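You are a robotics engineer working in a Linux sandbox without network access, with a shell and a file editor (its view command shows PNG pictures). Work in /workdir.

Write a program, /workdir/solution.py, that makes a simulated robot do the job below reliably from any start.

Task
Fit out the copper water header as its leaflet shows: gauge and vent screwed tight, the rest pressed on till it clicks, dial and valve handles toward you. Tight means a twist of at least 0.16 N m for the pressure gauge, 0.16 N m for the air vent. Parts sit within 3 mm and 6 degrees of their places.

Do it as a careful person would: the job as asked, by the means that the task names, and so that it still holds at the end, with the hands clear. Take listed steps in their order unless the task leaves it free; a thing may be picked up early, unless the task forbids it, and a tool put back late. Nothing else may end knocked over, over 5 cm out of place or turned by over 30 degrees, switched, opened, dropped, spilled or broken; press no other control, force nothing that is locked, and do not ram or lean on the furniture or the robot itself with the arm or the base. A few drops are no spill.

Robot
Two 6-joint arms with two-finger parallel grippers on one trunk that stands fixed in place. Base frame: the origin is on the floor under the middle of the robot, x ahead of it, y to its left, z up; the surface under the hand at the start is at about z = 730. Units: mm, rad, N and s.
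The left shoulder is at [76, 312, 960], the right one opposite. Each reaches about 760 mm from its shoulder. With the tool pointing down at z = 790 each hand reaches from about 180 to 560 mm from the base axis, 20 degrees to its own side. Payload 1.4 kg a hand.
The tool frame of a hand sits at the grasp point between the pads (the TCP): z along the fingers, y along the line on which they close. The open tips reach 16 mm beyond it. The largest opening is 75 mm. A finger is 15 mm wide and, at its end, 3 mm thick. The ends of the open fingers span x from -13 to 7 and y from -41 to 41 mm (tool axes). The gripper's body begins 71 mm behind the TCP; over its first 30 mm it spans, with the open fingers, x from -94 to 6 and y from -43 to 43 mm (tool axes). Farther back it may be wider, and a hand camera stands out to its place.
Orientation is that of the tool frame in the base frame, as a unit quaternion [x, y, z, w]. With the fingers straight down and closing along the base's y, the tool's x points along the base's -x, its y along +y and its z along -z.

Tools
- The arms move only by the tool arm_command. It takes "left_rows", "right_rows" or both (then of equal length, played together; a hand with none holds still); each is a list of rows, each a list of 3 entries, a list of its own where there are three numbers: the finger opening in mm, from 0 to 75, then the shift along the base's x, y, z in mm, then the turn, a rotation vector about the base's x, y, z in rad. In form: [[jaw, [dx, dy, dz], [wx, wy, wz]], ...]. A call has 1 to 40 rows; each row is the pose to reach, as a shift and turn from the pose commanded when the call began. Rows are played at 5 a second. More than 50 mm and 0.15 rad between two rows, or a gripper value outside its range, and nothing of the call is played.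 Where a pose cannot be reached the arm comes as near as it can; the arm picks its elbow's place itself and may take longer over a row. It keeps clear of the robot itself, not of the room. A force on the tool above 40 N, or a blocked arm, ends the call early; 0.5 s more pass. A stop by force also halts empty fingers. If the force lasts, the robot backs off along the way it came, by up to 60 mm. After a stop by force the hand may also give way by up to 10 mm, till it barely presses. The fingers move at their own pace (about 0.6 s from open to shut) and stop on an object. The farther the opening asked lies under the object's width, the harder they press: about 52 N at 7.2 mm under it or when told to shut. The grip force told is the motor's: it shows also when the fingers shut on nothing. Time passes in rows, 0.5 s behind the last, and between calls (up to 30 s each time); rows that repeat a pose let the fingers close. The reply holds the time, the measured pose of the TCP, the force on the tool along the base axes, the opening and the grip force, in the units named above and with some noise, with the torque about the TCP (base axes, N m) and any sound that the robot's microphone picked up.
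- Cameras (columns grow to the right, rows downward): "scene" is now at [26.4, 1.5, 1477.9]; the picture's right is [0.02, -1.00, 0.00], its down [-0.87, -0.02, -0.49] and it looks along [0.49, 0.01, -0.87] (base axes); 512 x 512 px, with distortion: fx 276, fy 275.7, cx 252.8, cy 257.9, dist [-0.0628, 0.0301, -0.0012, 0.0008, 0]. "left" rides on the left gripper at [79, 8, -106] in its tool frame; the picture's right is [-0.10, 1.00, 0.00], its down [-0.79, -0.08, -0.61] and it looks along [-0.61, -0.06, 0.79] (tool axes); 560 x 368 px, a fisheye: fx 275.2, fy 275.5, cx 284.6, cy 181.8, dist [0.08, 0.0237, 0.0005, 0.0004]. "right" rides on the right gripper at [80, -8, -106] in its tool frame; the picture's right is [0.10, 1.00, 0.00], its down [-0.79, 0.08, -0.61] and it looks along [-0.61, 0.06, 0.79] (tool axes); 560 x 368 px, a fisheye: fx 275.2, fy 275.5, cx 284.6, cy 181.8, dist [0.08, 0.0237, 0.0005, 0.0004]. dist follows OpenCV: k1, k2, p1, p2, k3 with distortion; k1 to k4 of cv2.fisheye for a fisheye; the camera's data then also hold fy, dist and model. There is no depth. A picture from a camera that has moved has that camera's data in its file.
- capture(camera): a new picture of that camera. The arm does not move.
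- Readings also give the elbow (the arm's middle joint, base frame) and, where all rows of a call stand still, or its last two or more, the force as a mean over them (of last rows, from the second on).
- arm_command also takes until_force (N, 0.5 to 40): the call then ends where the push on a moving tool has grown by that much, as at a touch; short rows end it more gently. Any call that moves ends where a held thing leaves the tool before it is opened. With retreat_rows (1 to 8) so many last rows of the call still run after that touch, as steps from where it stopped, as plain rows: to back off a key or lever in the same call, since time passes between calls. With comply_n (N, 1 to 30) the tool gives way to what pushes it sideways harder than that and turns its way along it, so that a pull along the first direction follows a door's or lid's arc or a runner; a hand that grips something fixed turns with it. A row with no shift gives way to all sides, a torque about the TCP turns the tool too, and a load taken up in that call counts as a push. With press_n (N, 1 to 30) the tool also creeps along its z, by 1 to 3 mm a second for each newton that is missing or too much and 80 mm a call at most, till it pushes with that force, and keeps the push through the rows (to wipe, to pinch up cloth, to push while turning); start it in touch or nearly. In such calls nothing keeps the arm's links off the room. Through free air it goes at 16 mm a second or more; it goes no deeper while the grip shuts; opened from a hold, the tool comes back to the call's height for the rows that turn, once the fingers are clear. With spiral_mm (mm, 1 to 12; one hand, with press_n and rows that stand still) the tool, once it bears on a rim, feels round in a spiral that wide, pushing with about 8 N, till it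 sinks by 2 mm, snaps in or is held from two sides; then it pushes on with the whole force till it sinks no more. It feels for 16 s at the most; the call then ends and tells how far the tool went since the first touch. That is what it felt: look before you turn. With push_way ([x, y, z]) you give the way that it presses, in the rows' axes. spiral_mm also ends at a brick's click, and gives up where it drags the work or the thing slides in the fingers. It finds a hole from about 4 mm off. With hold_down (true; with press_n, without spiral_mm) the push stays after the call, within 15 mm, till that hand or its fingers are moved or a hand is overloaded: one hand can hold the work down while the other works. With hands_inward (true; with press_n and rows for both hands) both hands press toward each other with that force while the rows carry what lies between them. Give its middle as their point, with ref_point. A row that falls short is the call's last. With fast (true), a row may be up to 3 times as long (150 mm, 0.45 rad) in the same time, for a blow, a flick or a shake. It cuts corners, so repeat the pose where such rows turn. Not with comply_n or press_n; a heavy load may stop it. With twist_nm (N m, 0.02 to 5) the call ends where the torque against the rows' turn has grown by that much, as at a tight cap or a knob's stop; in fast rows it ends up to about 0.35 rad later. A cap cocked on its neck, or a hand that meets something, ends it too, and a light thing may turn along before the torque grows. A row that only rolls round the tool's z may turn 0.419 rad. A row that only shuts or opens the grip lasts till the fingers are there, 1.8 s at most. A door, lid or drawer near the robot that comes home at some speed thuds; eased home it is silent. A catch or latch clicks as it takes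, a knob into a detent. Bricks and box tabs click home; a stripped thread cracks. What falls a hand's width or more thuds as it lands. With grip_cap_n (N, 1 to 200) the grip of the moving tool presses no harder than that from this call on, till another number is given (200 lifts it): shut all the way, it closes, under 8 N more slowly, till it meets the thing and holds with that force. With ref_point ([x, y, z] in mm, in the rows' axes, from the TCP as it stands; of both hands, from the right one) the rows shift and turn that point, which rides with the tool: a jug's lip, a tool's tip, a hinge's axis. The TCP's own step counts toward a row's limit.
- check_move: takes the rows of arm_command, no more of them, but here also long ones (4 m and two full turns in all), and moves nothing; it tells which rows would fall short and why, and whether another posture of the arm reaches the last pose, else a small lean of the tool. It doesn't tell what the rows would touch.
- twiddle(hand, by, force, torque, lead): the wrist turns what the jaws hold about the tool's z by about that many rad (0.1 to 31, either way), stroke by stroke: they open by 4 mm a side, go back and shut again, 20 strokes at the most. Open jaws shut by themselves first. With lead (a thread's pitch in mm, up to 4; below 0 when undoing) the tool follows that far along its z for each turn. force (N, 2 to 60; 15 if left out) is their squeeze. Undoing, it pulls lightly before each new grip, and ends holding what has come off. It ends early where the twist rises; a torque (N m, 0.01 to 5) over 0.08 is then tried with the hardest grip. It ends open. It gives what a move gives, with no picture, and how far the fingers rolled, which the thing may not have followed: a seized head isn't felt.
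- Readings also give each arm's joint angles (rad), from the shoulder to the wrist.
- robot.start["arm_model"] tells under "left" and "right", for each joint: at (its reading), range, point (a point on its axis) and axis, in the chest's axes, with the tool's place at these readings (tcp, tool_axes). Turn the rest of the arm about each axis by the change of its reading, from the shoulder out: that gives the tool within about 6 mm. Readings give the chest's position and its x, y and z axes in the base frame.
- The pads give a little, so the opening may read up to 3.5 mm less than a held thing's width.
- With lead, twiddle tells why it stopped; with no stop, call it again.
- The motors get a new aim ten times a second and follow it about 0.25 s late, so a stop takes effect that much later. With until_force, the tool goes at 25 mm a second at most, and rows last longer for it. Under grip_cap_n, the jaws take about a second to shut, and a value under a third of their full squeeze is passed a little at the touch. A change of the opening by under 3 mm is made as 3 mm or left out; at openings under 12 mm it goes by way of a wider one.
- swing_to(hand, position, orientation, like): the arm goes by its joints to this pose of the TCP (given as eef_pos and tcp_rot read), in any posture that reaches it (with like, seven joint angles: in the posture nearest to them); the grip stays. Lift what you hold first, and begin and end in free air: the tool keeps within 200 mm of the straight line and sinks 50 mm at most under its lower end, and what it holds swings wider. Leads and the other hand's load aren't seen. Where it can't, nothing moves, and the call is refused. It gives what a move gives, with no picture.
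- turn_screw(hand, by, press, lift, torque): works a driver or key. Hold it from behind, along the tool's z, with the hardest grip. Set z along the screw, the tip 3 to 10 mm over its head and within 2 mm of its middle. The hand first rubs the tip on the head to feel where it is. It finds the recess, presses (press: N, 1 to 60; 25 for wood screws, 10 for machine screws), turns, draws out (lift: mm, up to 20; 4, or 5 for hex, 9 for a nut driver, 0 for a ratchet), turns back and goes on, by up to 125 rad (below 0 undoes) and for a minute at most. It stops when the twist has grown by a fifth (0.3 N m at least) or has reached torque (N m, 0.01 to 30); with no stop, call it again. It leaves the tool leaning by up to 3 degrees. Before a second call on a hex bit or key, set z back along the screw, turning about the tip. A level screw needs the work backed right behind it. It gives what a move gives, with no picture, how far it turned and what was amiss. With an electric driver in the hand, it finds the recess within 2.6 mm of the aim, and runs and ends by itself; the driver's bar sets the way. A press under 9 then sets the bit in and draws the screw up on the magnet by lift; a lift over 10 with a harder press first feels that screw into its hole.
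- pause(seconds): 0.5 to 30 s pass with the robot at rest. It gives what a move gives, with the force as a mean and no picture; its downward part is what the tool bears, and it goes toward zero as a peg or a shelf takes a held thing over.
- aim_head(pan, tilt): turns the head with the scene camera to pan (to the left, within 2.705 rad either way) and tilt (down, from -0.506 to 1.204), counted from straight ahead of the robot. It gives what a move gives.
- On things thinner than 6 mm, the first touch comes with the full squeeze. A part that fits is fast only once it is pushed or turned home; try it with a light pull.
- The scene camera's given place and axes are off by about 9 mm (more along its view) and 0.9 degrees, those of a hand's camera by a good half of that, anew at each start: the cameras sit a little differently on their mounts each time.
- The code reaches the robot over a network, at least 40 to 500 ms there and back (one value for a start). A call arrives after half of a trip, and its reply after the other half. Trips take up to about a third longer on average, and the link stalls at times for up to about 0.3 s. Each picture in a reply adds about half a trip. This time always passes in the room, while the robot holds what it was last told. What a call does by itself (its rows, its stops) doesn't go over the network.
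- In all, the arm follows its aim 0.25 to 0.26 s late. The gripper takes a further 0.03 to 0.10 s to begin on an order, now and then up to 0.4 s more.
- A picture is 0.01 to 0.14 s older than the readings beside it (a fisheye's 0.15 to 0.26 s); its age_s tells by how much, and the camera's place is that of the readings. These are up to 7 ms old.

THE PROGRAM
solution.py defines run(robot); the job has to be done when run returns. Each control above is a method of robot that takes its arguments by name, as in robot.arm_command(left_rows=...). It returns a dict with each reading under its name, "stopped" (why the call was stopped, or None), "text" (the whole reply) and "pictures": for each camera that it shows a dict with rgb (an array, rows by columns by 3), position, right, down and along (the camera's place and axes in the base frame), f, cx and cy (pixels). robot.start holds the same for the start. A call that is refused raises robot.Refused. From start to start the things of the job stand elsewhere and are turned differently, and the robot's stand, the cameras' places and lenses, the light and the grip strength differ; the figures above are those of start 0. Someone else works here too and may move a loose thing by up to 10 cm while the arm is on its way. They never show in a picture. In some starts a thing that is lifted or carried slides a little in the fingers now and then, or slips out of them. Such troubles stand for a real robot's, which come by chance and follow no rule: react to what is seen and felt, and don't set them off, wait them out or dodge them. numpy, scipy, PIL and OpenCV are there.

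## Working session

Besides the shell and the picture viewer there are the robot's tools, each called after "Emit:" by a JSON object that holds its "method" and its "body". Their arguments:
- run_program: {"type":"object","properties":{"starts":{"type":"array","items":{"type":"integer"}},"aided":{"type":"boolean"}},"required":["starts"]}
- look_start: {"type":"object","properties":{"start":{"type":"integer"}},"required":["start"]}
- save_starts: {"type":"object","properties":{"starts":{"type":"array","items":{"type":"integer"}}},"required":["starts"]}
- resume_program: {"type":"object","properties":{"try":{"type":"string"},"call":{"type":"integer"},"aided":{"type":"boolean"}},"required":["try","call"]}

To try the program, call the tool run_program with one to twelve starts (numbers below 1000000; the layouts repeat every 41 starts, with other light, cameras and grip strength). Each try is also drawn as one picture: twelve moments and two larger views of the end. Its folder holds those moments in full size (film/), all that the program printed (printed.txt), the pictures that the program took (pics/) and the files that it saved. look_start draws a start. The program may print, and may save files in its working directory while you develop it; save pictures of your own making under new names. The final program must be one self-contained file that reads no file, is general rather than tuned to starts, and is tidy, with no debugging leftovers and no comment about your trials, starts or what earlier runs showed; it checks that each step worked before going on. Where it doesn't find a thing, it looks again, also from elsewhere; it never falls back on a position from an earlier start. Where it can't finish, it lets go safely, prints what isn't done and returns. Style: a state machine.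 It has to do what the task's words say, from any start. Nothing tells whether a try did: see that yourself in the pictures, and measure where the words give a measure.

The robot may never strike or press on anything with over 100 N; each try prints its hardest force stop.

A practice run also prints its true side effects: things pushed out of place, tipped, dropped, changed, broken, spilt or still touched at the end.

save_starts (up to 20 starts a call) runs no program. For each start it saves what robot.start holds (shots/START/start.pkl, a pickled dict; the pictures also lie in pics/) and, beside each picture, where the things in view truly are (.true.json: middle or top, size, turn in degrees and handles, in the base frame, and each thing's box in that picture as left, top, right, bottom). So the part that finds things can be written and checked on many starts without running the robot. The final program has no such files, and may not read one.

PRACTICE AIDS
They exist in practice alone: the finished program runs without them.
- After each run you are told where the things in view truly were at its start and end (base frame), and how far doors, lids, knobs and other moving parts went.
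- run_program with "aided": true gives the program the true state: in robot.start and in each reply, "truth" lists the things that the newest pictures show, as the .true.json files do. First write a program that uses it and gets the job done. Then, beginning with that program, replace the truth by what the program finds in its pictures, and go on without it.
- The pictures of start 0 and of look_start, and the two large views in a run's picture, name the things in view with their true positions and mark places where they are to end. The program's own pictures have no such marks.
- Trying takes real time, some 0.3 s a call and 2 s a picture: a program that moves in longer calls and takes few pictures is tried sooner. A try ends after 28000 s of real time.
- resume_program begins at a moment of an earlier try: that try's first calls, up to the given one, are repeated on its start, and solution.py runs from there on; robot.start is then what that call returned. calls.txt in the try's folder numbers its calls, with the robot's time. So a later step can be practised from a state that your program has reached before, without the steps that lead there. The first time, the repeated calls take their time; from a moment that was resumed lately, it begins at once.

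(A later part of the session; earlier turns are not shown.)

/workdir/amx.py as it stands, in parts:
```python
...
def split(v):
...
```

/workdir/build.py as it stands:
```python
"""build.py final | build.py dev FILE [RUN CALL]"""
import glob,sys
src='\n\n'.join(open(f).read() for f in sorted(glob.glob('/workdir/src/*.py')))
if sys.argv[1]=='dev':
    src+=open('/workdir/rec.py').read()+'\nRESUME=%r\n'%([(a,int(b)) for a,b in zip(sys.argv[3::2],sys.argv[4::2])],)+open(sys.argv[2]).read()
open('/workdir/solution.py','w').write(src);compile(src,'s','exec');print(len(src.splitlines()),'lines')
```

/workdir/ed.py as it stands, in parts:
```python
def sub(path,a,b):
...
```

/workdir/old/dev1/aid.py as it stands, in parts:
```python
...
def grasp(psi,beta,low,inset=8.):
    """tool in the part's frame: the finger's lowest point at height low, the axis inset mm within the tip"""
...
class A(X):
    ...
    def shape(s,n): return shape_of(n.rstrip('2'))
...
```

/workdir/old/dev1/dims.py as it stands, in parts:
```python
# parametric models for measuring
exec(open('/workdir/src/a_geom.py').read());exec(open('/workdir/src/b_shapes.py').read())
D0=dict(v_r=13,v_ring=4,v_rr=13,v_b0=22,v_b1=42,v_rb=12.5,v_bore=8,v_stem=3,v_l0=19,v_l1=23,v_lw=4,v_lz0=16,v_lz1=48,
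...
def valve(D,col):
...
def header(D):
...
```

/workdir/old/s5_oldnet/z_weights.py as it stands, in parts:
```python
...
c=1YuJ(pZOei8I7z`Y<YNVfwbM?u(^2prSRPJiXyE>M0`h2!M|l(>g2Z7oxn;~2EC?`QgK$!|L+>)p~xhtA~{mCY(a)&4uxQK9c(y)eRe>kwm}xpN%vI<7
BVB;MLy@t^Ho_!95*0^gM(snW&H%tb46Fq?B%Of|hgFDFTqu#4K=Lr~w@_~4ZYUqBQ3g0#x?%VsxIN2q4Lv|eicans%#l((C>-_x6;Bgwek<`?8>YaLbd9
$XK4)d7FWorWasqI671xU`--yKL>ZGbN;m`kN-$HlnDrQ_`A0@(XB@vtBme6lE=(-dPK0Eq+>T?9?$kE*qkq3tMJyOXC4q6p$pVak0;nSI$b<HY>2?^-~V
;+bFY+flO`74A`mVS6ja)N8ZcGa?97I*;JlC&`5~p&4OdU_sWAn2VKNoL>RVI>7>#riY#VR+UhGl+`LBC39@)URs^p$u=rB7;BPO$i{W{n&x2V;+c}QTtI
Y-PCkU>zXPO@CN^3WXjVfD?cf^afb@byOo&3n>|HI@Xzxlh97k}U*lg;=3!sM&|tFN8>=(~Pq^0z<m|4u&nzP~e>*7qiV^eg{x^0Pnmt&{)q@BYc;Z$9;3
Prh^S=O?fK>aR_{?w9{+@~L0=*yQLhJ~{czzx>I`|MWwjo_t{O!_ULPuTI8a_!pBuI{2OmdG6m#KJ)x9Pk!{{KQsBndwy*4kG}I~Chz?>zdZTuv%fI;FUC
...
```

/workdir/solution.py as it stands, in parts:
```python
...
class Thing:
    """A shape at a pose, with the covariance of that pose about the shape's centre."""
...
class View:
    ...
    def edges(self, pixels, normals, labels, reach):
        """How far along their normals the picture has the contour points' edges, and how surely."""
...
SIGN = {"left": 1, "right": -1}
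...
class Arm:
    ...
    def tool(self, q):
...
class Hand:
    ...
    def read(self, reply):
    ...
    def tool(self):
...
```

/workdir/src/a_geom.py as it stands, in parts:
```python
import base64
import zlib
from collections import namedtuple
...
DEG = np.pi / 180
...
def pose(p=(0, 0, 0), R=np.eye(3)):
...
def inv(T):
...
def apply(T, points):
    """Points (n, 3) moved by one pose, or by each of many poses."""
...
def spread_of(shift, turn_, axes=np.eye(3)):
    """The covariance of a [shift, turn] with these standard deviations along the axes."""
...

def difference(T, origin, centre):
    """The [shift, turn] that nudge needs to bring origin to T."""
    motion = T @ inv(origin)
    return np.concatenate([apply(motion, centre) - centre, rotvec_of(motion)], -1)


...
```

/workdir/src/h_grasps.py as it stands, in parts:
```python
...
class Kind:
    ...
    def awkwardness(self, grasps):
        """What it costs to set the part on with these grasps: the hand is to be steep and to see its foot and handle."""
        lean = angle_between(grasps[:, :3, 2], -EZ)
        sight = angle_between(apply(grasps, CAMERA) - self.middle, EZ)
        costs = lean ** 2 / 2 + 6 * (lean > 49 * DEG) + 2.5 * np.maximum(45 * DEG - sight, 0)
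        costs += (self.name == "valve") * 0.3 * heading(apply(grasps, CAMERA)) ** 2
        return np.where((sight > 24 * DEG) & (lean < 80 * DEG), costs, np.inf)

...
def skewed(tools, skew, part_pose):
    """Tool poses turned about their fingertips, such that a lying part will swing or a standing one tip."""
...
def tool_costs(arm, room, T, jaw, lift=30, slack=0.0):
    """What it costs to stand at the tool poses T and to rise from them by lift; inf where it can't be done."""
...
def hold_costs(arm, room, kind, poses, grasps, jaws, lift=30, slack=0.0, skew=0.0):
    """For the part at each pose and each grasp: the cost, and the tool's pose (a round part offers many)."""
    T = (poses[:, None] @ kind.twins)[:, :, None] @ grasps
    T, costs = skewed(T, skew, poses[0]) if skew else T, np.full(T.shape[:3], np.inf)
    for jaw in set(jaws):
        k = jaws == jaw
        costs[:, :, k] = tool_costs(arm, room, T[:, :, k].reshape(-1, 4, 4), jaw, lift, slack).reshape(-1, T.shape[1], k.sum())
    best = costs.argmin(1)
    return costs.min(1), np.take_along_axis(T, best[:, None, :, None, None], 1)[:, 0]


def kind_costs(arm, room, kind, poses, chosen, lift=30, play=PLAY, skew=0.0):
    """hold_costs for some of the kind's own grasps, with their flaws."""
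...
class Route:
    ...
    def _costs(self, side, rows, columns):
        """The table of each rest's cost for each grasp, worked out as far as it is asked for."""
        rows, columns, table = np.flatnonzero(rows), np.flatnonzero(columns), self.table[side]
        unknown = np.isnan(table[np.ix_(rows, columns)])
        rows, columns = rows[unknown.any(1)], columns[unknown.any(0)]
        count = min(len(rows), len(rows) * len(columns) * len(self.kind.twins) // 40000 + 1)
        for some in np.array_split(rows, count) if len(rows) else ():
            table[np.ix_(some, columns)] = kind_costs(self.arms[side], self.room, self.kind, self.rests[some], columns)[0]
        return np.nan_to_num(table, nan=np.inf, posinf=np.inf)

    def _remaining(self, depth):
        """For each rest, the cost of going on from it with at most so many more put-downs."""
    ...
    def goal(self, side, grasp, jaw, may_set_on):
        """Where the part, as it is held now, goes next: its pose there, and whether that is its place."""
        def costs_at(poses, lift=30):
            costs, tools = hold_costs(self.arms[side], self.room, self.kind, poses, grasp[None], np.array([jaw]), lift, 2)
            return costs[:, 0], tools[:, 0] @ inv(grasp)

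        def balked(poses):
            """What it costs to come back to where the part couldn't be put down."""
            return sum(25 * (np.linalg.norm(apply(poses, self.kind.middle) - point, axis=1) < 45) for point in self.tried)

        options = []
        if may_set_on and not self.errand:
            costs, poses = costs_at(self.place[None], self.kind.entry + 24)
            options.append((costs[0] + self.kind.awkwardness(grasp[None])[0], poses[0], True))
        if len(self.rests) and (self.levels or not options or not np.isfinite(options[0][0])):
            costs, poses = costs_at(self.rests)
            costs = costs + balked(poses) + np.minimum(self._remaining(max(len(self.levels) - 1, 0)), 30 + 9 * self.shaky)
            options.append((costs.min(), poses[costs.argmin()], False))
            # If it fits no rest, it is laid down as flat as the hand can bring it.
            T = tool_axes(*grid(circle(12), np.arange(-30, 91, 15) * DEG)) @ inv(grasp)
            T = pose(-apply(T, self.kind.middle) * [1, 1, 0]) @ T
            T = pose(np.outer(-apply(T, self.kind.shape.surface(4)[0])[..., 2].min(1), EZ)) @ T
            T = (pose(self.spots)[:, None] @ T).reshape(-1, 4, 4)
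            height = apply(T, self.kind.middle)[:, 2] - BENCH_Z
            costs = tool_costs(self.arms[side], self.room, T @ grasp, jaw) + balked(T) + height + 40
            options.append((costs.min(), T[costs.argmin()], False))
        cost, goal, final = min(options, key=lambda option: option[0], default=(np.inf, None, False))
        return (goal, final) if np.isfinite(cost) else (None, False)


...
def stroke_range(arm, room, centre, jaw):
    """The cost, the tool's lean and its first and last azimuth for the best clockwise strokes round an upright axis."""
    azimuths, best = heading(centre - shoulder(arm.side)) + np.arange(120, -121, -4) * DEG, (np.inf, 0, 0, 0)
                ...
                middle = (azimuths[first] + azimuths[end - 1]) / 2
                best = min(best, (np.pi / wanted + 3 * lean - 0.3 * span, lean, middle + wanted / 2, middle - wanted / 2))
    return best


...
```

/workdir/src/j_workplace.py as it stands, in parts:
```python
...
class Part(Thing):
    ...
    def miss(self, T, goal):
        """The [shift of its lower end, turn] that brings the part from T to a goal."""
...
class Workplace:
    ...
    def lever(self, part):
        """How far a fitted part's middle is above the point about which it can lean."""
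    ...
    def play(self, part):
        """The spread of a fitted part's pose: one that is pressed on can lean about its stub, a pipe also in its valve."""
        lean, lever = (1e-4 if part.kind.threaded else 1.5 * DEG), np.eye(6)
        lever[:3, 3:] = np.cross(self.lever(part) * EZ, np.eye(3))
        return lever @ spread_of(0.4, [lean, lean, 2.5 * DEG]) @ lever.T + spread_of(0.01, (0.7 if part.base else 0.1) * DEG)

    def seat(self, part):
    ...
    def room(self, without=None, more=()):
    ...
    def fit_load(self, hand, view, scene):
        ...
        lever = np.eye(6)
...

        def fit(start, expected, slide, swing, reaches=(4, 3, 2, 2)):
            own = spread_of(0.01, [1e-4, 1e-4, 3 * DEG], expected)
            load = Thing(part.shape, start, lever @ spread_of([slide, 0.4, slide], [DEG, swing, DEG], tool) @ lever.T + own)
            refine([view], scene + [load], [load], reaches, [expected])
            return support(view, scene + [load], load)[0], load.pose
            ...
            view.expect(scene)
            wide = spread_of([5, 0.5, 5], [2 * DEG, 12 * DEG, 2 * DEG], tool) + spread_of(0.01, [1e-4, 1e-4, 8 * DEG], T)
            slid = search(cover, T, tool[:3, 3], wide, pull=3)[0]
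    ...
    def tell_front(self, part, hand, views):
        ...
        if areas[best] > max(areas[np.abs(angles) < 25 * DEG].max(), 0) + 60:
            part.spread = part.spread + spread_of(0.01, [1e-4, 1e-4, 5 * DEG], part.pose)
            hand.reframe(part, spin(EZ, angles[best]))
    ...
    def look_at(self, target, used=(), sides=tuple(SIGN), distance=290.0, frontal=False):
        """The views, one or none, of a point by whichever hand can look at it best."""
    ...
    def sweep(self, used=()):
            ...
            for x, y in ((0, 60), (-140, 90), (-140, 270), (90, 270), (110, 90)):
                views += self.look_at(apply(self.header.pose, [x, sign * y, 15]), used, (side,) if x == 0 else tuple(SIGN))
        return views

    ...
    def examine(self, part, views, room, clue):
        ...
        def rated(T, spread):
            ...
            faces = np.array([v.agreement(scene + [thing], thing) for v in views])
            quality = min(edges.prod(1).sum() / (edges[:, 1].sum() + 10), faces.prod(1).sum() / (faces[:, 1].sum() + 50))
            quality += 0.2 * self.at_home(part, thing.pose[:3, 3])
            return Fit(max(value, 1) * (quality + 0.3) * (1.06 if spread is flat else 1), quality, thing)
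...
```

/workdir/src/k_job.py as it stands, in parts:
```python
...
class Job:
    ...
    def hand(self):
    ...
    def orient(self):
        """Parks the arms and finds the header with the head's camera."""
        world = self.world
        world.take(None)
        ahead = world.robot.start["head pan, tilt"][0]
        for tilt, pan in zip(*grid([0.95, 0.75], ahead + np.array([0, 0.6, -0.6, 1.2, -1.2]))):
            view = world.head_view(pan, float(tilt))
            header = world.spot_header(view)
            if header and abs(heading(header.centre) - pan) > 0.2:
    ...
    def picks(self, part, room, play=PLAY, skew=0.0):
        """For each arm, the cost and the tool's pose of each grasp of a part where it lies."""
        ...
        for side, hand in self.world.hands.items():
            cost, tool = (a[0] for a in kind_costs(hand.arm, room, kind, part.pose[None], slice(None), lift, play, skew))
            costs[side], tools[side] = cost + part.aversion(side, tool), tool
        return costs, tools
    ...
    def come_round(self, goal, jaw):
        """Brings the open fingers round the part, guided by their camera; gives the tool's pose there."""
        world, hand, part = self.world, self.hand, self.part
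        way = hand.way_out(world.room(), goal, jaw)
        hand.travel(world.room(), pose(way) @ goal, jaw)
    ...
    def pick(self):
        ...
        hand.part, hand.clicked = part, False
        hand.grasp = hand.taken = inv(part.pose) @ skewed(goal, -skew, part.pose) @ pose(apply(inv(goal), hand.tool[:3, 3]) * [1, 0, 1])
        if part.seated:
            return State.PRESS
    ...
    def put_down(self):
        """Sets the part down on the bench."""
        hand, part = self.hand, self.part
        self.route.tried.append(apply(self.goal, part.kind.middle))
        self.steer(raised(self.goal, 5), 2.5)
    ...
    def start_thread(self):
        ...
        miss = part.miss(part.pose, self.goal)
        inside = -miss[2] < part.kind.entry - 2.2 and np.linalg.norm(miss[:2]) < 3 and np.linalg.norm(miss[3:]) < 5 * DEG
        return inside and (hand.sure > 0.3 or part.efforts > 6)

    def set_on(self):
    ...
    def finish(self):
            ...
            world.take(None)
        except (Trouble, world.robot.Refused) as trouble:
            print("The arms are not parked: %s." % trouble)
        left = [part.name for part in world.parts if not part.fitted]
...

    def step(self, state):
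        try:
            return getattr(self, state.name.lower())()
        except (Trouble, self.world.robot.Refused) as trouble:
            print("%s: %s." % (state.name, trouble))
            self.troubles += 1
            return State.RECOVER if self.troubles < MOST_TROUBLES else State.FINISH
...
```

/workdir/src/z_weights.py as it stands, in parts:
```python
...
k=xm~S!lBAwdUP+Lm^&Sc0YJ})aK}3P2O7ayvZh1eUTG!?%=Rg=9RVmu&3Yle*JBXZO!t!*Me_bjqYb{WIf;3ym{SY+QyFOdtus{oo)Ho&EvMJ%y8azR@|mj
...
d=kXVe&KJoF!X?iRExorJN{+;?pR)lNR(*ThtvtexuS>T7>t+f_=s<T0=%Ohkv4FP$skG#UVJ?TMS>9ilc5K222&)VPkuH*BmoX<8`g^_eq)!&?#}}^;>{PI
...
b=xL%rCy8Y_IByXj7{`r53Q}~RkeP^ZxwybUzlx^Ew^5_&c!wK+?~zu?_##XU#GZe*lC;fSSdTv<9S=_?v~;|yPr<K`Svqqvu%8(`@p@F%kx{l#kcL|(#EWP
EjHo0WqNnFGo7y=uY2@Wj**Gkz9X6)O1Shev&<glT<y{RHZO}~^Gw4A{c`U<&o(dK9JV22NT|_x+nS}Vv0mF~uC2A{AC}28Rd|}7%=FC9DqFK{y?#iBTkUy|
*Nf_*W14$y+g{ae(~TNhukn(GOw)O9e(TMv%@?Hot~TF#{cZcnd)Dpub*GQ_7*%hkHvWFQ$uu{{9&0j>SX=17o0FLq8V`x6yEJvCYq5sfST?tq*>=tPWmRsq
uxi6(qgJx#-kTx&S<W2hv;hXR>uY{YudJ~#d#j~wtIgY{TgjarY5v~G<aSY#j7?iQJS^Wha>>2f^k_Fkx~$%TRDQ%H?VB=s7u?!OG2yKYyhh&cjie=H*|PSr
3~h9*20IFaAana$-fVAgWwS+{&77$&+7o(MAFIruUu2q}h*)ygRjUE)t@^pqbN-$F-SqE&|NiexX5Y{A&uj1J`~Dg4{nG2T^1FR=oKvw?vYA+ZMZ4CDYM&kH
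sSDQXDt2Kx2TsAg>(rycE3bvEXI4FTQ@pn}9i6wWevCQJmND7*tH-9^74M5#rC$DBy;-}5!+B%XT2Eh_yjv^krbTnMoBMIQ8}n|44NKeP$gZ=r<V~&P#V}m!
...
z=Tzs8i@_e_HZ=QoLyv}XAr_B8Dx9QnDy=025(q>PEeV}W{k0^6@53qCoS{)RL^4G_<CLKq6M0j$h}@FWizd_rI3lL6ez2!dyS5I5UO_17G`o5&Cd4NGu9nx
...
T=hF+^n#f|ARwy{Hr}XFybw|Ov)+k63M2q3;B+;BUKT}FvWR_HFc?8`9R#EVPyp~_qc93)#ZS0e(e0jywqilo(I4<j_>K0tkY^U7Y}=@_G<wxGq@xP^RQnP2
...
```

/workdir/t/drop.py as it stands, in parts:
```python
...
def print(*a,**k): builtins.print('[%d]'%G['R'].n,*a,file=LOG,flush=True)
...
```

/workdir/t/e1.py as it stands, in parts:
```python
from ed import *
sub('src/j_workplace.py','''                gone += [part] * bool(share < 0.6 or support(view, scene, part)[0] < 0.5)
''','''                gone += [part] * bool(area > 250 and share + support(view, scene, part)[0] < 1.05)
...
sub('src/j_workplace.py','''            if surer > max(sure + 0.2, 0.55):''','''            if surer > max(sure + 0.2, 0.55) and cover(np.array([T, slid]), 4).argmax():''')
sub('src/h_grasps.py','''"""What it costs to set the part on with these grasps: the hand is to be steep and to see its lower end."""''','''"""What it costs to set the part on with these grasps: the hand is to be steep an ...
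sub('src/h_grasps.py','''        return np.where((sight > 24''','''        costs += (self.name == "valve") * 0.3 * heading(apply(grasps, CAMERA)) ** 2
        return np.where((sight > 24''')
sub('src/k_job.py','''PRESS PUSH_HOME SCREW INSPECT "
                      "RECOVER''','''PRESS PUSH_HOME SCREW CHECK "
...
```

```bash
cd /workdir && cat > /tmp/e.py <<'EOF'
from ed import *
sub('src/a_geom.py','import base64\n','''"""Fits out the copper water header as its leaflet shows.

The head's camera finds the header.  From then on every picture of a hand's camera is matched against shapes of the
header and the parts; that tells where the parts lie, how they sit in the fingers and where the soft arms truly are.
Gauge and vent are screwed in first, then the caps, the valves and the pipes are pressed on till they click.
The state machine is the class Job, near the end of this file.
"""
import base64
''')
f='src/h_grasps.py'
sub(f,'"""What it costs to set the part on with these grasps: the hand is to be steep and to see its foot and handle."""','"""What it costs to set the part on with these grasps: the hand should be steep and see foot and handle."""')
sub(f,'''        costs[:, :, k] = tool_costs(arm, room, T[:, :, k].reshape(-1, 4, 4), jaw, lift, slack).reshape(-1, T.shape[1], k.sum())
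''','''        some = T[:, :, k]
        costs[:, :, k] = tool_costs(arm, room, some.reshape(-1, 4, 4), jaw, lift, slack).reshape(some.shape[:3])
''')
sub(f,'''            table[np.ix_(some, columns)] = kind_costs(self.arms[side], self.room, self.kind, self.rests[some], columns)[0]
''','''            costs, _ = kind_costs(self.arms[side], self.room, self.kind, self.rests[some], columns)
            table[np.ix_(some, columns)] = costs
''')
sub(f,'''        def costs_at(poses, lift=30):
            costs, tools = hold_costs(self.arms[side], self.room, self.kind, poses, grasp[None], np.array([jaw]), lift, 2)
''','''        arm = self.arms[side]

        def costs_at(poses, lift=30):
            costs, tools = hold_costs(arm, self.room, self.kind, poses, grasp[None], np.array([jaw]), lift, 2)
''')
sub(f,"tool_costs(self.arms[side], self.room, T @ grasp, jaw)","tool_costs(arm, self.room, T @ grasp, jaw)")
sub(f,'''            return sum(25 * (np.linalg.norm(apply(poses, self.kind.middle) - point, axis=1) < 45) for point in self.tried)
''','''            middles = apply(poses, self.kind.middle)
            return sum(25 * (np.linalg.norm(middles - point, axis=1) < 45) for point in self.tried)
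''')
sub(f,'''            costs = costs + balked(poses) + np.minimum(self._remaining(max(len(self.levels) - 1, 0)), 30 + 9 * self.shaky)
''','''            onward = np.minimum(self._remaining(max(len(self.levels) - 1, 0)), 30 + 9 * self.shaky)
            costs = costs + balked(poses) + onward
''')
sub(f,'''                best = min(best, (np.pi / wanted + 3 * lean - 0.3 * span, lean, middle + wanted / 2, middle - wanted / 2))
''','''                cost = np.pi / wanted + 3 * lean - 0.3 * span
                best = min(best, (cost, lean, middle + wanted / 2, middle - wanted / 2))
''')
f='src/j_workplace.py'
sub(f,"one that is pressed on can lean about its stub, a pipe also in its valve.","a pressed one can lean about its stub, a pipe also in its valve.")
sub(f,'''        return lever @ spread_of(0.4, [lean, lean, 2.5 * DEG]) @ lever.T + spread_of(0.01, (0.7 if part.base else 0.1) * DEG)
''','''        own = spread_of(0.01, (0.7 if part.base else 0.1) * DEG)
        return lever @ spread_of(0.4, [lean, lean, 2.5 * DEG]) @ lever.T + own
''')
sub(f,'''            own = spread_of(0.01, [1e-4, 1e-4, 3 * DEG], expected)
            load = Thing(part.shape, start, lever @ spread_of([slide, 0.4, slide], [DEG, swing, DEG], tool) @ lever.T + own)
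''','''            spread = lever @ spread_of([slide, 0.4, slide], [DEG, swing, DEG], tool) @ lever.T
            load = Thing(part.shape, start, spread + spin_spread(3 * DEG, expected))
''')
sub(f," + spread_of(0.01, [1e-4, 1e-4, 8 * DEG], T)"," + spin_spread(8 * DEG, T)")
sub(f,"part.spread + spread_of(0.01, [1e-4, 1e-4, 5 * DEG], part.pose)","part.spread + spin_spread(5 * DEG, part.pose)")
sub('src/a_geom.py','def difference(','''def spin_spread(angle, T):
    """The spread of a pose that is only unsure of its spin about its own z."""
    return spread_of(0.01, [1e-4, 1e-4, angle], T)


def difference(''')
sub(f,'''                views += self.look_at(apply(self.header.pose, [x, sign * y, 15]), used, (side,) if x == 0 else tuple(SIGN))
''','''                point = apply(self.header.pose, [x, sign * y, 15])
                views += self.look_at(point, used, (side,) if x == 0 else tuple(SIGN))
''')
sub(f,'''            quality = min(edges.prod(1).sum() / (edges[:, 1].sum() + 10), faces.prod(1).sum() / (faces[:, 1].sum() + 50))
''','''            quality = min(a.prod(1).sum() / (a[:, 1].sum() + least) for a, least in ((edges, 10), (faces, 50)))
''')
f='src/k_job.py'
sub(f,'''            cost, tool = (a[0] for a in kind_costs(hand.arm, room, kind, part.pose[None], slice(None), lift, play, skew))
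''','''            (cost,), (tool,) = kind_costs(hand.arm, room, kind, part.pose[None], slice(None), lift, play, skew)
''')
sub(f,'''        world = self.world
        if np.linalg.norm((other.centre - world.place(part)[:3, 3])[:2]) > 220 or other.kind.name == "pipe":
            return False
        later = min(c.min() for c in self.picks(other, world.room(other, [Thing(part.shape, world.place(part))]))[0].values())
        return later > 3.5 and later > 1 + min(c.min() for c in self.picks(other, world.room(other))[0].values())
''','''        def cost(*more):
            return min(c.min() for c in self.picks(other, self.world.room(other, more))[0].values())

        place = self.world.place(part)
        if np.linalg.norm((other.centre - place[:3, 3])[:2]) > 220 or other.kind.name == "pipe":
            return False
        later = cost(Thing(part.shape, place))
        return later > 3.5 and later > 1 + cost()
''')
sub(f,'''        hand.grasp = hand.taken = inv(part.pose) @ skewed(goal, -skew, part.pose) @ pose(apply(inv(goal), hand.tool[:3, 3]) * [1, 0, 1])
''','''        miss = pose(apply(inv(goal), hand.tool[:3, 3]) * [1, 0, 1])
        hand.grasp = hand.taken = inv(part.pose) @ skewed(goal, -skew, part.pose) @ miss
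''')
sub(f,'''        inside = -miss[2] < part.kind.entry - 2.2 and np.linalg.norm(miss[:2]) < 3 and np.linalg.norm(miss[3:]) < 5 * DEG
        return inside and (hand.sure > 0.3 or part.efforts > 6)
''','''        straight = np.linalg.norm(miss[:2]) < 3 and np.linalg.norm(miss[3:]) < 5 * DEG
        return straight and -miss[2] < part.kind.entry - 2.2 and (hand.sure > 0.3 or part.efforts > 6)
''')
sub(f,'''        world, hand, part = self.world, self.hand, self.part
        threaded, above''','''        hand, part = self.hand, self.part
        threaded, above''')
sub(f,'''        except (Trouble, world.robot.Refused) as trouble:
''','''        except Exception as trouble:
''')
sub(f,'''    def step(self, state):
        try:
            return getattr(self, state.name.lower())()
        except (Trouble, self.world.robot.Refused) as trouble:
''','''    def step(self, state):
        """Runs one state.  A refused call or a fit that breaks down is a trouble like any other."""
        try:
            return getattr(self, state.name.lower())()
        except Exception as trouble:
''')
EOF
PYTHONPATH=. ./py /tmp/e.py; awk 'length>120{print FILENAME":"FNR": "$0}' src/[a-k]*.py; ./py - <<'EOF'
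s=open('/workdir/src/z_weights.py').read();a,b,c=s.split('"""');d=''.join(b.split())
open('/workdir/src/z_weights.py','w').write(a+'"""\n'+'\n'.join(d[i:i+120] for i in range(0,len(d),120))+'\n"""'+c);print(len(d), '\\' in d, max(map(len,s.splitlines())))
EOF
timeout 500 ./py t/sim.py '[7]' 0 2>&1 | tail -3; ./py build.py final; grep -n "truth\|pickle\|open(" solution.py | head -3
```

```text
157295 False 120
The header is fitted out.
7  pg:L^L15 av:L^R15 oc:R30 ic:L15 ov:L^R22 wv:L_R^R22 bv:Rm_L^L14 rv:L_R^L14 op:L30 wp:L30 bp:L22 rp:L30 | views 10 calls 517 pics 166 49s
3934 lines
```

Emit:
{"method": "run_program", "body": {"starts": [410,411,412,413,414,415,416,417,418,419,420,421], "aided": false}}

```text
start 410: the program ran to its end; ended at 1733 s after 874 calls; force stops 0; side effects: none; picture: runs/069_start410/film.png
truly, at the start (base frame, mm): red valve middle [587.0, 55.0, 741.0], turned -91.0 degrees; red pipe middle [515.0, 265.0, 781.0], turned 90.0 degrees; blue valve middle [604.0, -237.0, 741.0], turned -159.0 degrees; blue pipe middle [415.0, 265.0, 781.0], turned 90.0 degrees; white valve middle [597.0, -128.0, 741.0], turned -172.0 degrees; white pipe middle [465.0, 265.0, 781.0], turned 90.0 degrees; orange valve middle [587.0, 157.0, 741.0], turned -24.0 degrees; orange pipe middle [565.0, 265.0, 781.0], turned 90.0 degrees; stop cap middle [602.0, -58.0, 745.0], turned -147.0 degrees; stop cap middle [432.0, -202.0, 745.0], turned -142.0 degrees; pressure gauge middle [451.0, 19.0, 746.0], turned 155.0 degrees; air vent middle [431.0, -34.0, 746.0], turned 1.0 degrees; thumb nut middle [405.0, 385.0, 737.0], turned 90.0 degrees; thumb nut middle [475.0, 385.0, 737.0], turned 90.0 degrees; red crank middle [585.0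, 378.0, 745.0], turned -90.0 degrees; clear cover middle [370.0, 558.0, 746.0], turned -90.0 degrees
truly, at the end (base frame, mm): red valve middle [505.0, 105.0, 822.0], turned -89.0 degrees; red pipe middle [509.0, 105.0, 877.0], turned 34.0 degrees; blue valve middle [505.0, 55.0, 822.0], turned -90.0 degrees; blue pipe middle [510.0, 55.0, 877.0], turned 89.0 degrees; white valve middle [505.0, -45.0, 822.0], turned -89.0 degrees; white pipe middle [510.0, -44.0, 877.0], turned 46.0 degrees; orange valve middle [505.0, -95.0, 822.0], turned -90.0 degrees; orange pipe middle [510.0, -95.0, 877.0], turned 112.0 degrees; stop cap middle [510.0, -145.0, 805.0], turned -141.0 degrees; stop cap middle [510.0, 5.0, 805.0], turned -95.0 degrees; pressure gauge middle [510.0, 170.0, 823.0], turned -90.0 degrees; air vent middle [510.0, -210.0, 821.0], turned 123.0 degrees; clear cover middle [370.0, 558.0, 746.0], turned -90.0 degrees
PICK: the red valve slipped out of the fingers.
The header is fitted out.

start 411: the program ran to its end; ended at 1440 s after 846 calls; force stops 0; side effects: none; picture: runs/069_start411/film.png
truly, at the start (base frame, mm): red valve middle [395.0, 143.0, 741.0], turned -44.0 degrees; red pipe middle [565.0, 165.0, 781.0], turned 90.0 degrees; blue valve middle [653.0, -122.0, 741.0], turned 4.0 degrees; blue pipe middle [465.0, 165.0, 781.0], turned 90.0 degrees; white valve middle [401.0, -183.0, 741.0], turned 163.0 degrees; white pipe middle [515.0, 165.0, 781.0], turned 90.0 degrees; orange valve middle [386.0, 19.0, 741.0], turned -179.0 degrees; orange pipe middle [615.0, 165.0, 781.0], turned 90.0 degrees; stop cap middle [390.0, -111.0, 745.0], turned -4.0 degrees; stop cap middle [517.0, -443.0, 745.0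], turned 35.0 degrees; pressure gauge middle [630.0, -182.0, 749.0], turned -86.0 degrees; air vent middle [486.0, -112.0, 746.0], turned -88.0 degrees; clear cover middle [420.0, 457.0, 746.0], turned -90.0 degrees; thumb nut middle [455.0, 285.0, 737.0], turned 90.0 degrees; turntable base middle [535.0, 457.0, 758.0], turned -90.0 degrees; thumb nut middle [525.0, 285.0, 737.0], turned 90.0 degrees
truly, at the end (base frame, mm): red valve middle [555.0, 5.0, 822.0], turned -89.0 degrees; red pipe middle [559.0, 6.0, 877.0], turned 90.0 degrees; blue valve middle [555.0, -45.0, 822.0], turned -89.0 degrees; blue pipe middle [559.0, -45.0, 877.0], turned 68.0 degrees; white valve middle [555.0, -145.0, 822.0], turned -90.0 degrees; white pipe middle [561.0, -146.0, 877.0], turned 34.0 degrees; orange valve middle [555.0, -195.0, 822.0], turned -89.0 degrees; orange pipe middle [559.0, -195.0, 877.0], turned -22.0 degrees; stop cap middle [560.0, -245.0, 805.0], turned -94.0 degrees; stop cap middle [560.0, -95.0, 805.0], turned 143.0 degrees; pressure gauge middle [560.0, 70.0, 823.0], turned -90.0 degrees; air vent middle [560.0, -310.0, 821.0], turned -180.0 degrees
The header is fitted out.

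start 412: the program ran to its end; ended at 1543 s after 849 calls; force stops 0; side effects: none; picture: runs/069_start412/film.png
truly, at the start (base frame, mm): red valve middle [456.0, -240.0, 741.0], turned -32.0 degrees; red pipe middle [365.0, 165.0, 781.0], turned 90.0 degrees; blue valve middle [201.0, 108.0, 741.0], turned -133.0 degrees; blue pipe middle [265.0, 165.0, 781.0], turned 90.0 degrees; white valve middle [342.0, -452.0, 741.0], turned -92.0 degrees; white pipe middle [315.0, 165.0, 781.0], turned 90.0 degrees; orange valve middle [417.0, -146.0, 743.0], turned 165.0 degrees; orange pipe middle [415.0, 165.0, 781.0], turned 90.0 degrees; stop cap middle [478.0, 151.0, 745.0], turned 162.0 degrees; stop cap middle [316.0, -364.0, 745.0], turned 3.0 degrees; pressure gauge middle [312.0, -284.0, 749.0], turned -11.0 degrees; air vent middle [458.0, -301.0, 746.0], turned -145.0 degrees; thumb nut middle [255.0, 285.0, 737.0], turned 90.0 degrees; thumb nut middle [325.0, 285.0, 737.0], turned 90.0 degrees; red crank middle [435.0, 277.0, 745.0], turned -90.0 degrees; leaflet middle [652.0, -32.0, 863.0], turned -80.0 degrees
truly, at the end (base frame, mm): red valve middle [355.0, 5.0, 822.0], turned -90.0 degrees; red pipe middle [360.0, 6.0, 877.0], turned 23.0 degrees; blue valve middle [355.0, -45.0, 822.0], turned -90.0 degrees; blue pipe middle [359.0, -45.0, 877.0], turned 67.0 degrees; white valve middle [355.0, -145.0, 822.0], turned -90.0 degrees; white pipe middle [360.0, -145.0, 877.0], turned 101.0 degrees; orange valve middle [355.0, -195.0, 822.0], turned -90.0 degrees; orange pipe middle [360.0, -194.0, 877.0], turned 124.0 degrees; stop cap middle [360.0, -245.0, 805.0], turned -165.0 degrees; stop cap middle [360.0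, -95.0, 805.0], turned 130.0 degrees; pressure gauge middle [360.0, 70.0, 823.0], turned -90.0 degrees; air vent middle [360.0, -310.0, 821.0], turned -110.0 degrees; clear cover middle [220.0, 457.0, 746.0], turned -90.0 degrees; turntable base middle [335.0, 457.0, 758.0], turned -90.0 degrees; thumb nut middle [255.0, 285.0, 737.0], turned 90.0 degrees
PICK: the pressure gauge isn't where it was.
The header is fitted out.

start 413: the program ran to its end; ended at 1604 s after 834 calls; force stops 0; side effects: none; picture: runs/069_start413/film.png
truly, at the start (base frame, mm): red valve middle [533.0, -308.0, 741.0], turned -49.0 degrees; red pipe middle [465.0, 215.0, 781.0], turned 90.0 degrees; blue valve middle [325.0, -21.0, 741.0], turned -159.0 degrees; blue pipe middle [365.0, 215.0, 781.0], turned 90.0 degrees; white valve middle [579.0, -339.0, 741.0], turned 16.0 degrees; white pipe middle [415.0, 215.0, 781.0], turned 90.0 degrees; orange valve middle [339.0, -118.0, 741.0], turned 1.0 degrees; orange pipe middle [515.0, 215.0, 781.0], turned 90.0 degrees; stop cap middle [396.0, -161.0, 745.0], turned 52.0 degrees; stop cap middle [543.0, -105.0, 745.0], turned -99.0 degrees; pressure gauge middle [596.0, -287.0, 741.0], turned -113.0 degrees; air vent middle [421.0, -314.0, 746.0], turned -84.0 degrees; thumb nut middle [355.0, 335.0, 737.0], turned 90.0 degrees; thumb nut middle [425.0, 335.0, 737.0], turned 90.0 degrees; red crank middle [535.0, 327.0, 745.0], turned -90.0 degrees
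truly, at the end (base frame, mm): red valve middle [455.0, 55.0, 822.0], turned -90.0 degrees; red pipe middle [459.0, 56.0, 877.0], turned 56.0 degrees; blue valve middle [455.0, 5.0, 822.0], turned -90.0 degrees; blue pipe middle [459.0, 5.0, 877.0], turned 11.0 degrees; white valve middle [455.0, -95.0, 822.0], turned -90.0 degrees; white pipe middle [459.0, -95.0, 877.0], turned 34.0 degrees; orange valve middle [455.0, -145.0, 822.0], turned -90.0 degrees; orange pipe middle [459.0, -145.0, 877.0], turned 123.0 degrees; stop cap middle [460.0, -45.0, 805.0], turned 91.0 degrees; stop cap middle [460.0, -195.0, 805.0], turned -105.0 degrees; pressure gauge middle [460.0, 120.0, 823.0], turned -90.0 degrees; air vent middle [460.0, -260.0, 821.0], turned 7.0 degrees; clear cover middle [320.0, 507.0, 746.0], turned -90.0 degrees
The header is fitted out.

start 414: the program ran to its end; ended at 1778 s after 903 calls; force stops 0; side effects: none; picture: runs/069_start414/film.png
truly, at the start (base frame, mm): red valve middle [501.0, 136.0, 741.0], turned -26.0 degrees; red pipe middle [565.0, 315.0, 781.0], turned 90.0 degrees; blue valve middle [453.0, 223.0, 741.0], turned -179.0 degrees; blue pipe middle [465.0, 315.0, 781.0], turned 90.0 degrees; white valve middle [378.0, -216.0, 741.0], turned 153.0 degrees; white pipe middle [515.0, 315.0, 781.0], turned 90.0 degrees; orange valve middle [419.0, -12.0, 741.0], turned 90.0 degrees; orange pipe middle [615.0, 315.0, 781.0], turned 90.0 degrees; stop cap middle [421.0, 135.0, 745.0], turned -43.0 degrees; stop cap middle [679.0, 100.0, 745.0], turned 155.0 degrees; pressure gauge middle [453.0, -204.0, 741.0], turned 77.0 degrees; air vent middle [473.0, -65.0, 746.0], turned 57.0 degrees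; thumb nut middle [455.0, 435.0, 737.0], turned 90.0 degrees; thumb nut middle [525.0, 435.0, 737.0], turned 90.0 degrees; red crank middle [635.0, 428.0, 745.0], turned -90.0 degrees
truly, at the end (base frame, mm): red valve middle [555.0, 155.0, 822.0], turned -89.0 degrees; red pipe middle [559.0, 156.0, 877.0], turned 34.0 degrees; blue valve middle [555.0, 105.0, 822.0], turned -90.0 degrees; blue pipe middle [559.0, 105.0, 877.0], turned 79.0 degrees; white valve middle [555.0, 5.0, 822.0], turned -89.0 degrees; white pipe middle [560.0, 5.0, 877.0], turned 56.0 degrees; orange valve middle [555.0, -45.0, 822.0], turned -89.0 degrees; orange pipe middle [560.0, -45.0, 877.0], turned 34.0 degrees; stop cap middle [560.0, -95.0, 805.0], turned -119.0 degrees; stop cap middle [560.0, 55.0, 805.0], turned -123.0 degrees; pressure gauge middle [560.0, 220.0, 823.0], turned -90.0 degrees; air vent middle [560.0, -160.0, 821.0], turned 163.0 degrees
PICK: the pressure gauge isn't where it was.
The header is fitted out.

start 415: the program ran to its end; ended at 1398 s after 800 calls; force stops 0; side effects: none; picture: runs/069_start415/film.png
truly, at the start (base frame, mm): red valve middle [539.0, -209.0, 741.0], turned -147.0 degrees; red pipe middle [465.0, 315.0, 781.0], turned 90.0 degrees; blue valve middle [403.0, 92.0, 742.0], turned 13.0 degrees; blue pipe middle [365.0, 315.0, 781.0], turned 90.0 degrees; white valve middle [596.0, -29.0, 741.0], turned -9.0 degrees; white pipe middle [415.0, 315.0, 781.0], turned 90.0 degrees; orange valve middle [402.0, 270.0, 743.0], turned -102.0 degrees; orange pipe middle [515.0, 315.0, 781.0], turned 90.0 degrees; stop cap middle [562.0, 51.0, 745.0], turned -86.0 degrees; stop cap middle [293.0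, -257.0, 745.0], turned -178.0 degrees; pressure gauge middle [400.0, -202.0, 741.0], turned -107.0 degrees; air vent middle [501.0, -300.0, 746.0], turned -16.0 degrees; thumb nut middle [355.0, 435.0, 737.0], turned 90.0 degrees; thumb nut middle [425.0, 435.0, 737.0], turned 90.0 degrees
truly, at the end (base frame, mm): red valve middle [455.0, 156.0, 822.0], turned -90.0 degrees; red pipe middle [460.0, 156.0, 877.0], turned 23.0 degrees; blue valve middle [455.0, 105.0, 822.0], turned -89.0 degrees; blue pipe middle [459.0, 106.0, 877.0], turned 79.0 degrees; white valve middle [455.0, 5.0, 822.0], turned -89.0 degrees; white pipe middle [460.0, 5.0, 877.0], turned 24.0 degrees; orange valve middle [455.0, -45.0, 822.0], turned -89.0 degrees; orange pipe middle [459.0, -44.0, 877.0], turned 45.0 degrees; stop cap middle [460.0, -95.0, 805.0], turned -58.0 degrees; stop cap middle [460.0, 55.0, 805.0], turned 139.0 degrees; pressure gauge middle [460.0, 220.0, 823.0], turned -89.0 degrees; air vent middle [460.0, -160.0, 821.0], turned 41.0 degrees; clear cover middle [320.0, 608.0, 746.0], turned -90.0 degrees; thumb nut middle [355.0, 435.0, 737.0], turned 90.0 degrees
The header is fitted out.

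start 416: the program ran to its end; ended at 1519 s after 836 calls; force stops 0; side effects: none; picture: runs/069_start416/film.png
truly, at the start (base frame, mm): red valve middle [334.0, -334.0, 741.0], turned 151.0 degrees; red pipe middle [515.0, 215.0, 781.0], turned 90.0 degrees; blue valve middle [685.0, 228.0, 741.0], turned -179.0 degrees; blue pipe middle [415.0, 215.0, 781.0], turned 90.0 degrees; white valve middle [364.0, 140.0, 741.0], turned 142.0 degrees; white pipe middle [465.0, 215.0, 781.0], turned 90.0 degrees; orange valve middle [440.0, 79.0, 741.0], turned 161.0 degrees; orange pipe middle [565.0, 215.0, 781.0], turned 90.0 degrees; stop cap middle [418.0, -60.0, 745.0], turned -16.0 degrees; stop cap middle [330.0, -233.0, 745.0], turned 98.0 degrees; pressure gauge middle [564.0, -131.0, 747.0], turned -16.0 degrees; air vent middle [443.0, -134.0, 746.0], turned 60.0 degrees; clear cover middle [370.0, 507.0, 746.0], turned -90.0 degrees; thumb nut middle [405.0, 335.0, 737.0], turned 90.0 degrees; turntable base middle [485.0, 507.0, 758.0], turned -90.0 degrees; thumb nut middle [475.0, 335.0, 737.0], turned 90.0 degrees
truly, at the end (base frame, mm): red valve middle [505.0, 55.0, 822.0], turned -89.0 degrees; red pipe middle [509.0, 55.0, 877.0], turned 68.0 degrees; blue valve middle [505.0, 5.0, 822.0], turned -90.0 degrees; blue pipe middle [510.0, 5.0, 877.0], turned 101.0 degrees; white valve middle [505.0, -95.0, 822.0], turned -90.0 degrees; white pipe middle [509.0, -94.0, 877.0], turned 45.0 degrees; orange valve middle [505.0, -145.0, 822.0], turned -90.0 degrees; orange pipe middle [510.0, -145.0, 877.0], turned 112.0 degrees; stop cap middle [510.0, -195.0, 805.0], turned 21.0 degrees; stop cap middle [510.0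, -45.0, 805.0], turned 53.0 degrees; pressure gauge middle [510.0, 120.0, 823.0], turned -90.0 degrees; air vent middle [510.0, -260.0, 821.0], turned 77.0 degrees; clear cover middle [370.0, 507.0, 746.0], turned -90.0 degrees
PICK: the fingers didn't get the blue valve.
PICK: the fingers didn't get the blue valve.
The header is fitted out.

start 417: the program ran to its end; ended at 2193 s after 1111 calls; force stops 0; side effects: none; picture: runs/069_start417/film.png
truly, at the start (base frame, mm): red valve middle [573.0, 171.0, 741.0], turned 137.0 degrees; red pipe middle [465.0, 315.0, 781.0], turned 90.0 degrees; blue valve middle [518.0, -135.0, 743.0], turned 153.0 degrees; blue pipe middle [365.0, 315.0, 781.0], turned 90.0 degrees; white valve middle [580.0, -14.0, 741.0], turned 24.0 degrees; white pipe middle [415.0, 315.0, 781.0], turned 90.0 degrees; orange valve middle [355.0, 367.0, 741.0], turned -106.0 degrees; orange pipe middle [515.0, 315.0, 781.0], turned 90.0 degrees; stop cap middle [343.0, 182.0, 745.0], turned -140.0 degrees; stop cap middle [278.0, 51.0, 745.0], turned 149.0 degrees; pressure gauge middle [364.0, -4.0, 741.0], turned 75.0 degrees; air vent middle [355.0, -168.0, 746.0], turned 7.0 degrees; clear cover middle [320.0, 607.0, 746.0], turned -90.0 degrees; thumb nut middle [355.0, 435.0, 737.0], turned 90.0 degrees; turntable base middle [435.0, 607.0, 758.0], turned -90.0 degrees; thumb nut middle [425.0, 435.0, 737.0], turned 90.0 degrees
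truly, at the end (base frame, mm): red valve middle [455.0, 155.0, 822.0], turned -90.0 degrees; red pipe middle [459.0, 156.0, 877.0], turned 11.0 degrees; blue valve middle [455.0, 105.0, 822.0], turned -90.0 degrees; blue pipe middle [459.0, 106.0, 877.0], turned 124.0 degrees; white valve middle [455.0, 5.0, 822.0], turned -90.0 degrees; white pipe middle [460.0, 5.0, 877.0], turned 34.0 degrees; orange valve middle [455.0, -45.0, 822.0], turned -89.0 degrees; orange pipe middle [459.0, -44.0, 877.0], turned 56.0 degrees; stop cap middle [460.0, 55.0, 805.0], turned 142.0 degrees; stop cap middle [460.0, -95.0, 805.0], turned 61.0 degrees; pressure gauge middle [460.0, 220.0, 823.0], turned -91.0 degrees; air vent middle [460.0, -160.0, 821.0], turned 34.0 degrees; clear cover middle [320.0, 607.0, 746.0], turned -90.0 degrees
CARRY: the pressure gauge slipped out of the fingers.
CARRY: the right hand was stopped.
RECOVER: the air vent slipped out of the fingers.
The header is fitted out.

start 418: the program ran to its end; ended at 1398 s after 786 calls; force stops 0; side effects: none; picture: runs/069_start418/film.png
truly, at the start (base frame, mm): red valve middle [293.0, 26.0, 741.0], turned 81.0 degrees; red pipe middle [465.0, 165.0, 781.0], turned 90.0 degrees; blue valve middle [390.0, 80.0, 741.0], turned -153.0 degrees; blue pipe middle [365.0, 165.0, 781.0], turned 90.0 degrees; white valve middle [306.0, -327.0, 741.0], turned -138.0 degrees; white pipe middle [415.0, 165.0, 781.0], turned 90.0 degrees; orange valve middle [278.0, -416.0, 741.0], turned 172.0 degrees; orange pipe middle [515.0, 165.0, 781.0], turned 90.0 degrees; stop cap middle [347.0, -213.0, 745.0], turned -178.0 degrees; stop cap middle [555.0, -55.0, 745.0], turned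 -111.0 degrees; pressure gauge middle [356.0, -78.0, 741.0], turned -70.0 degrees; air vent middle [532.0, -362.0, 746.0], turned 78.0 degrees; thumb nut middle [355.0, 285.0, 737.0], turned 90.0 degrees; thumb nut middle [425.0, 285.0, 737.0], turned 90.0 degrees; red crank middle [535.0, 277.0, 745.0], turned -90.0 degrees
truly, at the end (base frame, mm): red valve middle [455.0, 5.0, 822.0], turned -89.0 degrees; red pipe middle [460.0, 5.0, 877.0], turned 46.0 degrees; blue valve middle [455.0, -45.0, 822.0], turned -90.0 degrees; blue pipe middle [460.0, -45.0, 877.0], turned 78.0 degrees; white valve middle [455.0, -145.0, 822.0], turned -89.0 degrees; white pipe middle [461.0, -145.0, 877.0], turned 12.0 degrees; orange valve middle [455.0, -195.0, 822.0], turned -90.0 degrees; orange pipe middle [460.0, -195.0, 877.0], turned 79.0 degrees; stop cap middle [460.0, -95.0, 805.0], turned 113.0 degrees; stop cap middle [460.0, -245.0, 805.0], turned -141.0 degrees; pressure gauge middle [460.0, 70.0, 823.0], turned -89.0 degrees; air vent middle [460.0, -310.0, 821.0], turned -169.0 degrees; clear cover middle [320.0, 457.0, 746.0], turned -90.0 degrees
The header is fitted out.

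start 419: the program ran to its end; ended at 2085 s after 1033 calls; force stops 0; side effects: none; picture: runs/069_start419/film.png
truly, at the start (base frame, mm): red valve middle [351.0, -195.0, 741.0], turned 73.0 degrees; red pipe middle [515.0, 215.0, 781.0], turned 90.0 degrees; blue valve middle [454.0, 79.0, 742.0], turned -9.0 degrees; blue pipe middle [415.0, 215.0, 781.0], turned 90.0 degrees; white valve middle [617.0, -105.0, 741.0], turned -88.0 degrees; white pipe middle [465.0, 215.0, 781.0], turned 90.0 degrees; orange valve middle [334.0, 226.0, 741.0], turned -14.0 degrees; orange pipe middle [565.0, 215.0, 781.0], turned 90.0 degrees; stop cap middle [347.0, 106.0, 745.0], turned -106.0 degrees; stop cap middle [647.0, -43.0, 745.0], turned -168.0 degrees; pressure gauge middle [576.0, -218.0, 741.0], turned -10.0 degrees; air vent middle [288.0, -380.0, 746.0], turned 9.0 degrees; clear cover middle [370.0, 508.0, 746.0], turned -90.0 degrees; thumb nut middle [405.0, 335.0, 737.0], turned 90.0 degrees; turntable base middle [485.0, 508.0, 758.0], turned -90.0 degrees; thumb nut middle [475.0, 335.0, 737.0], turned 90.0 degrees
truly, at the end (base frame, mm): red valve middle [505.0, 55.0, 822.0], turned -89.0 degrees; red pipe middle [510.0, 55.0, 877.0], turned 22.0 degrees; blue valve middle [505.0, 5.0, 822.0], turned -90.0 degrees; blue pipe middle [510.0, 6.0, 877.0], turned 22.0 degrees; white valve middle [505.0, -95.0, 822.0], turned -90.0 degrees; white pipe middle [510.0, -95.0, 877.0], turned 34.0 degrees; orange valve middle [505.0, -145.0, 822.0], turned -90.0 degrees; orange pipe middle [509.0, -144.0, 877.0], turned 112.0 degrees; stop cap middle [510.0, -45.0, 805.0], turned -132.0 degrees; stop cap middle [510.0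, -195.0, 805.0], turned 139.0 degrees; pressure gauge middle [510.0, 120.0, 823.0], turned -91.0 degrees; air vent middle [510.0, -260.0, 821.0], turned 137.0 degrees; clear cover middle [370.0, 508.0, 746.0], turned -90.0 degrees
PICK: the pressure gauge isn't where it was.
The header is fitted out.

start 420: the program ran to its end; ended at 1283 s after 755 calls; force stops 0; side effects: none; picture: runs/069_start420/film.png
truly, at the start (base frame, mm): red valve middle [404.0, -38.0, 742.0], turned -9.0 degrees; red pipe middle [465.0, 215.0, 781.0], turned 90.0 degrees; blue valve middle [276.0, -10.0, 741.0], turned 144.0 degrees; blue pipe middle [365.0, 215.0, 781.0], turned 90.0 degrees; white valve middle [374.0, -137.0, 741.0], turned -19.0 degrees; white pipe middle [415.0, 215.0, 781.0], turned 90.0 degrees; orange valve middle [522.0, 31.0, 741.0], turned 8.0 degrees; orange pipe middle [515.0, 215.0, 781.0], turned 90.0 degrees; stop cap middle [282.0, -84.0, 745.0], turned -78.0 degrees; stop cap middle [320.0, -254.0, 745.0], turned -57.0 degrees; pressure gauge middle [526.0, -56.0, 741.0], turned -173.0 degrees; air vent middle [428.0, -306.0, 757.0], turned 130.0 degrees; thumb nut middle [355.0, 335.0, 737.0], turned 90.0 degrees; thumb nut middle [425.0, 335.0, 737.0], turned 90.0 degrees; red crank middle [535.0, 327.0, 745.0], turned -90.0 degrees; leaflet middle [734.0, -118.0, 863.0], turned -86.0 degrees
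truly, at the end (base frame, mm): red valve middle [455.0, 55.0, 822.0], turned -90.0 degrees; red pipe middle [459.0, 56.0, 877.0], turned 11.0 degrees; blue valve middle [455.0, 5.0, 822.0], turned -90.0 degrees; blue pipe middle [459.0, 5.0, 877.0], turned 135.0 degrees; white valve middle [455.0, -95.0, 822.0], turned -90.0 degrees; white pipe middle [459.0, -94.0, 877.0], turned 134.0 degrees; orange valve middle [455.0, -145.0, 822.0], turned -90.0 degrees; orange pipe middle [460.0, -144.0, 877.0], turned 112.0 degrees; stop cap middle [460.0, -195.0, 805.0], turned 167.0 degrees; stop cap middle [460.0, -45.0, 805.0], turned -31.0 degrees; pressure gauge middle [460.0, 120.0, 823.0], turned -90.0 degrees; air vent middle [460.0, -260.0, 821.0], turned -174.0 degrees; clear cover middle [320.0, 507.0, 746.0], turned -90.0 degrees
The header is fitted out.

start 421: the program ran to its end; ended at 1626 s after 867 calls; force stops 0; side effects: none; picture: runs/069_start421/film.png
truly, at the start (base frame, mm): red valve middle [256.0, -122.0, 741.0], turned -28.0 degrees; red pipe middle [365.0, 265.0, 781.0], turned 90.0 degrees; blue valve middle [276.0, -204.0, 741.0], turned -96.0 degrees; blue pipe middle [265.0, 265.0, 781.0], turned 90.0 degrees; white valve middle [494.0, -232.0, 741.0], turned 16.0 degrees; white pipe middle [315.0, 265.0, 781.0], turned 90.0 degrees; orange valve middle [456.0, -47.0, 741.0], turned -48.0 degrees; orange pipe middle [415.0, 265.0, 781.0], turned 90.0 degrees; stop cap middle [248.0, 107.0, 745.0], turned 135.0 degrees; stop cap middle [412.0, -240.0, 745.0], turned 120.0 degrees; pressure gauge middle [198.0, -334.0, 741.0], turned 151.0 degrees; air vent middle [570.0, -206.0, 746.0], turned 66.0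 degrees; thumb nut middle [325.0, 385.0, 737.0], turned 90.0 degrees; thumb nut middle [255.0, 385.0, 737.0], turned 90.0 degrees; red crank middle [435.0, 377.0, 745.0], turned -90.0 degrees; leaflet middle [674.0, -73.0, 863.0], turned -77.0 degrees
truly, at the end (base frame, mm): red valve middle [355.0, 105.0, 822.0], turned -90.0 degrees; red pipe middle [359.0, 106.0, 877.0], turned 23.0 degrees; blue valve middle [355.0, 55.0, 822.0], turned -90.0 degrees; blue pipe middle [359.0, 55.0, 877.0], turned 146.0 degrees; white valve middle [355.0, -45.0, 822.0], turned -90.0 degrees; white pipe middle [359.0, -44.0, 877.0], turned 0.0 degrees; orange valve middle [355.0, -95.0, 822.0], turned -90.0 degrees; orange pipe middle [359.0, -94.0, 877.0], turned 22.0 degrees; stop cap middle [360.0, -145.0, 805.0], turned 89.0 degrees; stop cap middle [360.0, 5.0, 805.0], turned 107.0 degrees; pressure gauge middle [360.0, 170.0, 823.0], turned -89.0 degrees; air vent middle [360.0, -210.0, 821.0], turned -101.0 degrees; clear cover middle [220.0, 557.0, 746.0], turned -90.0 degrees; thumb nut middle [255.0, 385.0, 737.0], turned 90.0 degrees; turntable base middle [335.0, 557.0, 758.0], turned -90.0 degrees; thumb nut middle [325.0, 385.0, 737.0], turned 90.0 degrees
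PICK: no free way was found for the left arm.
PICK: no free way was found for the left arm.
PICK: the fingers didn't get the blue valve.
PICK: no free way was found for the left arm.
The header is fitted out.
```

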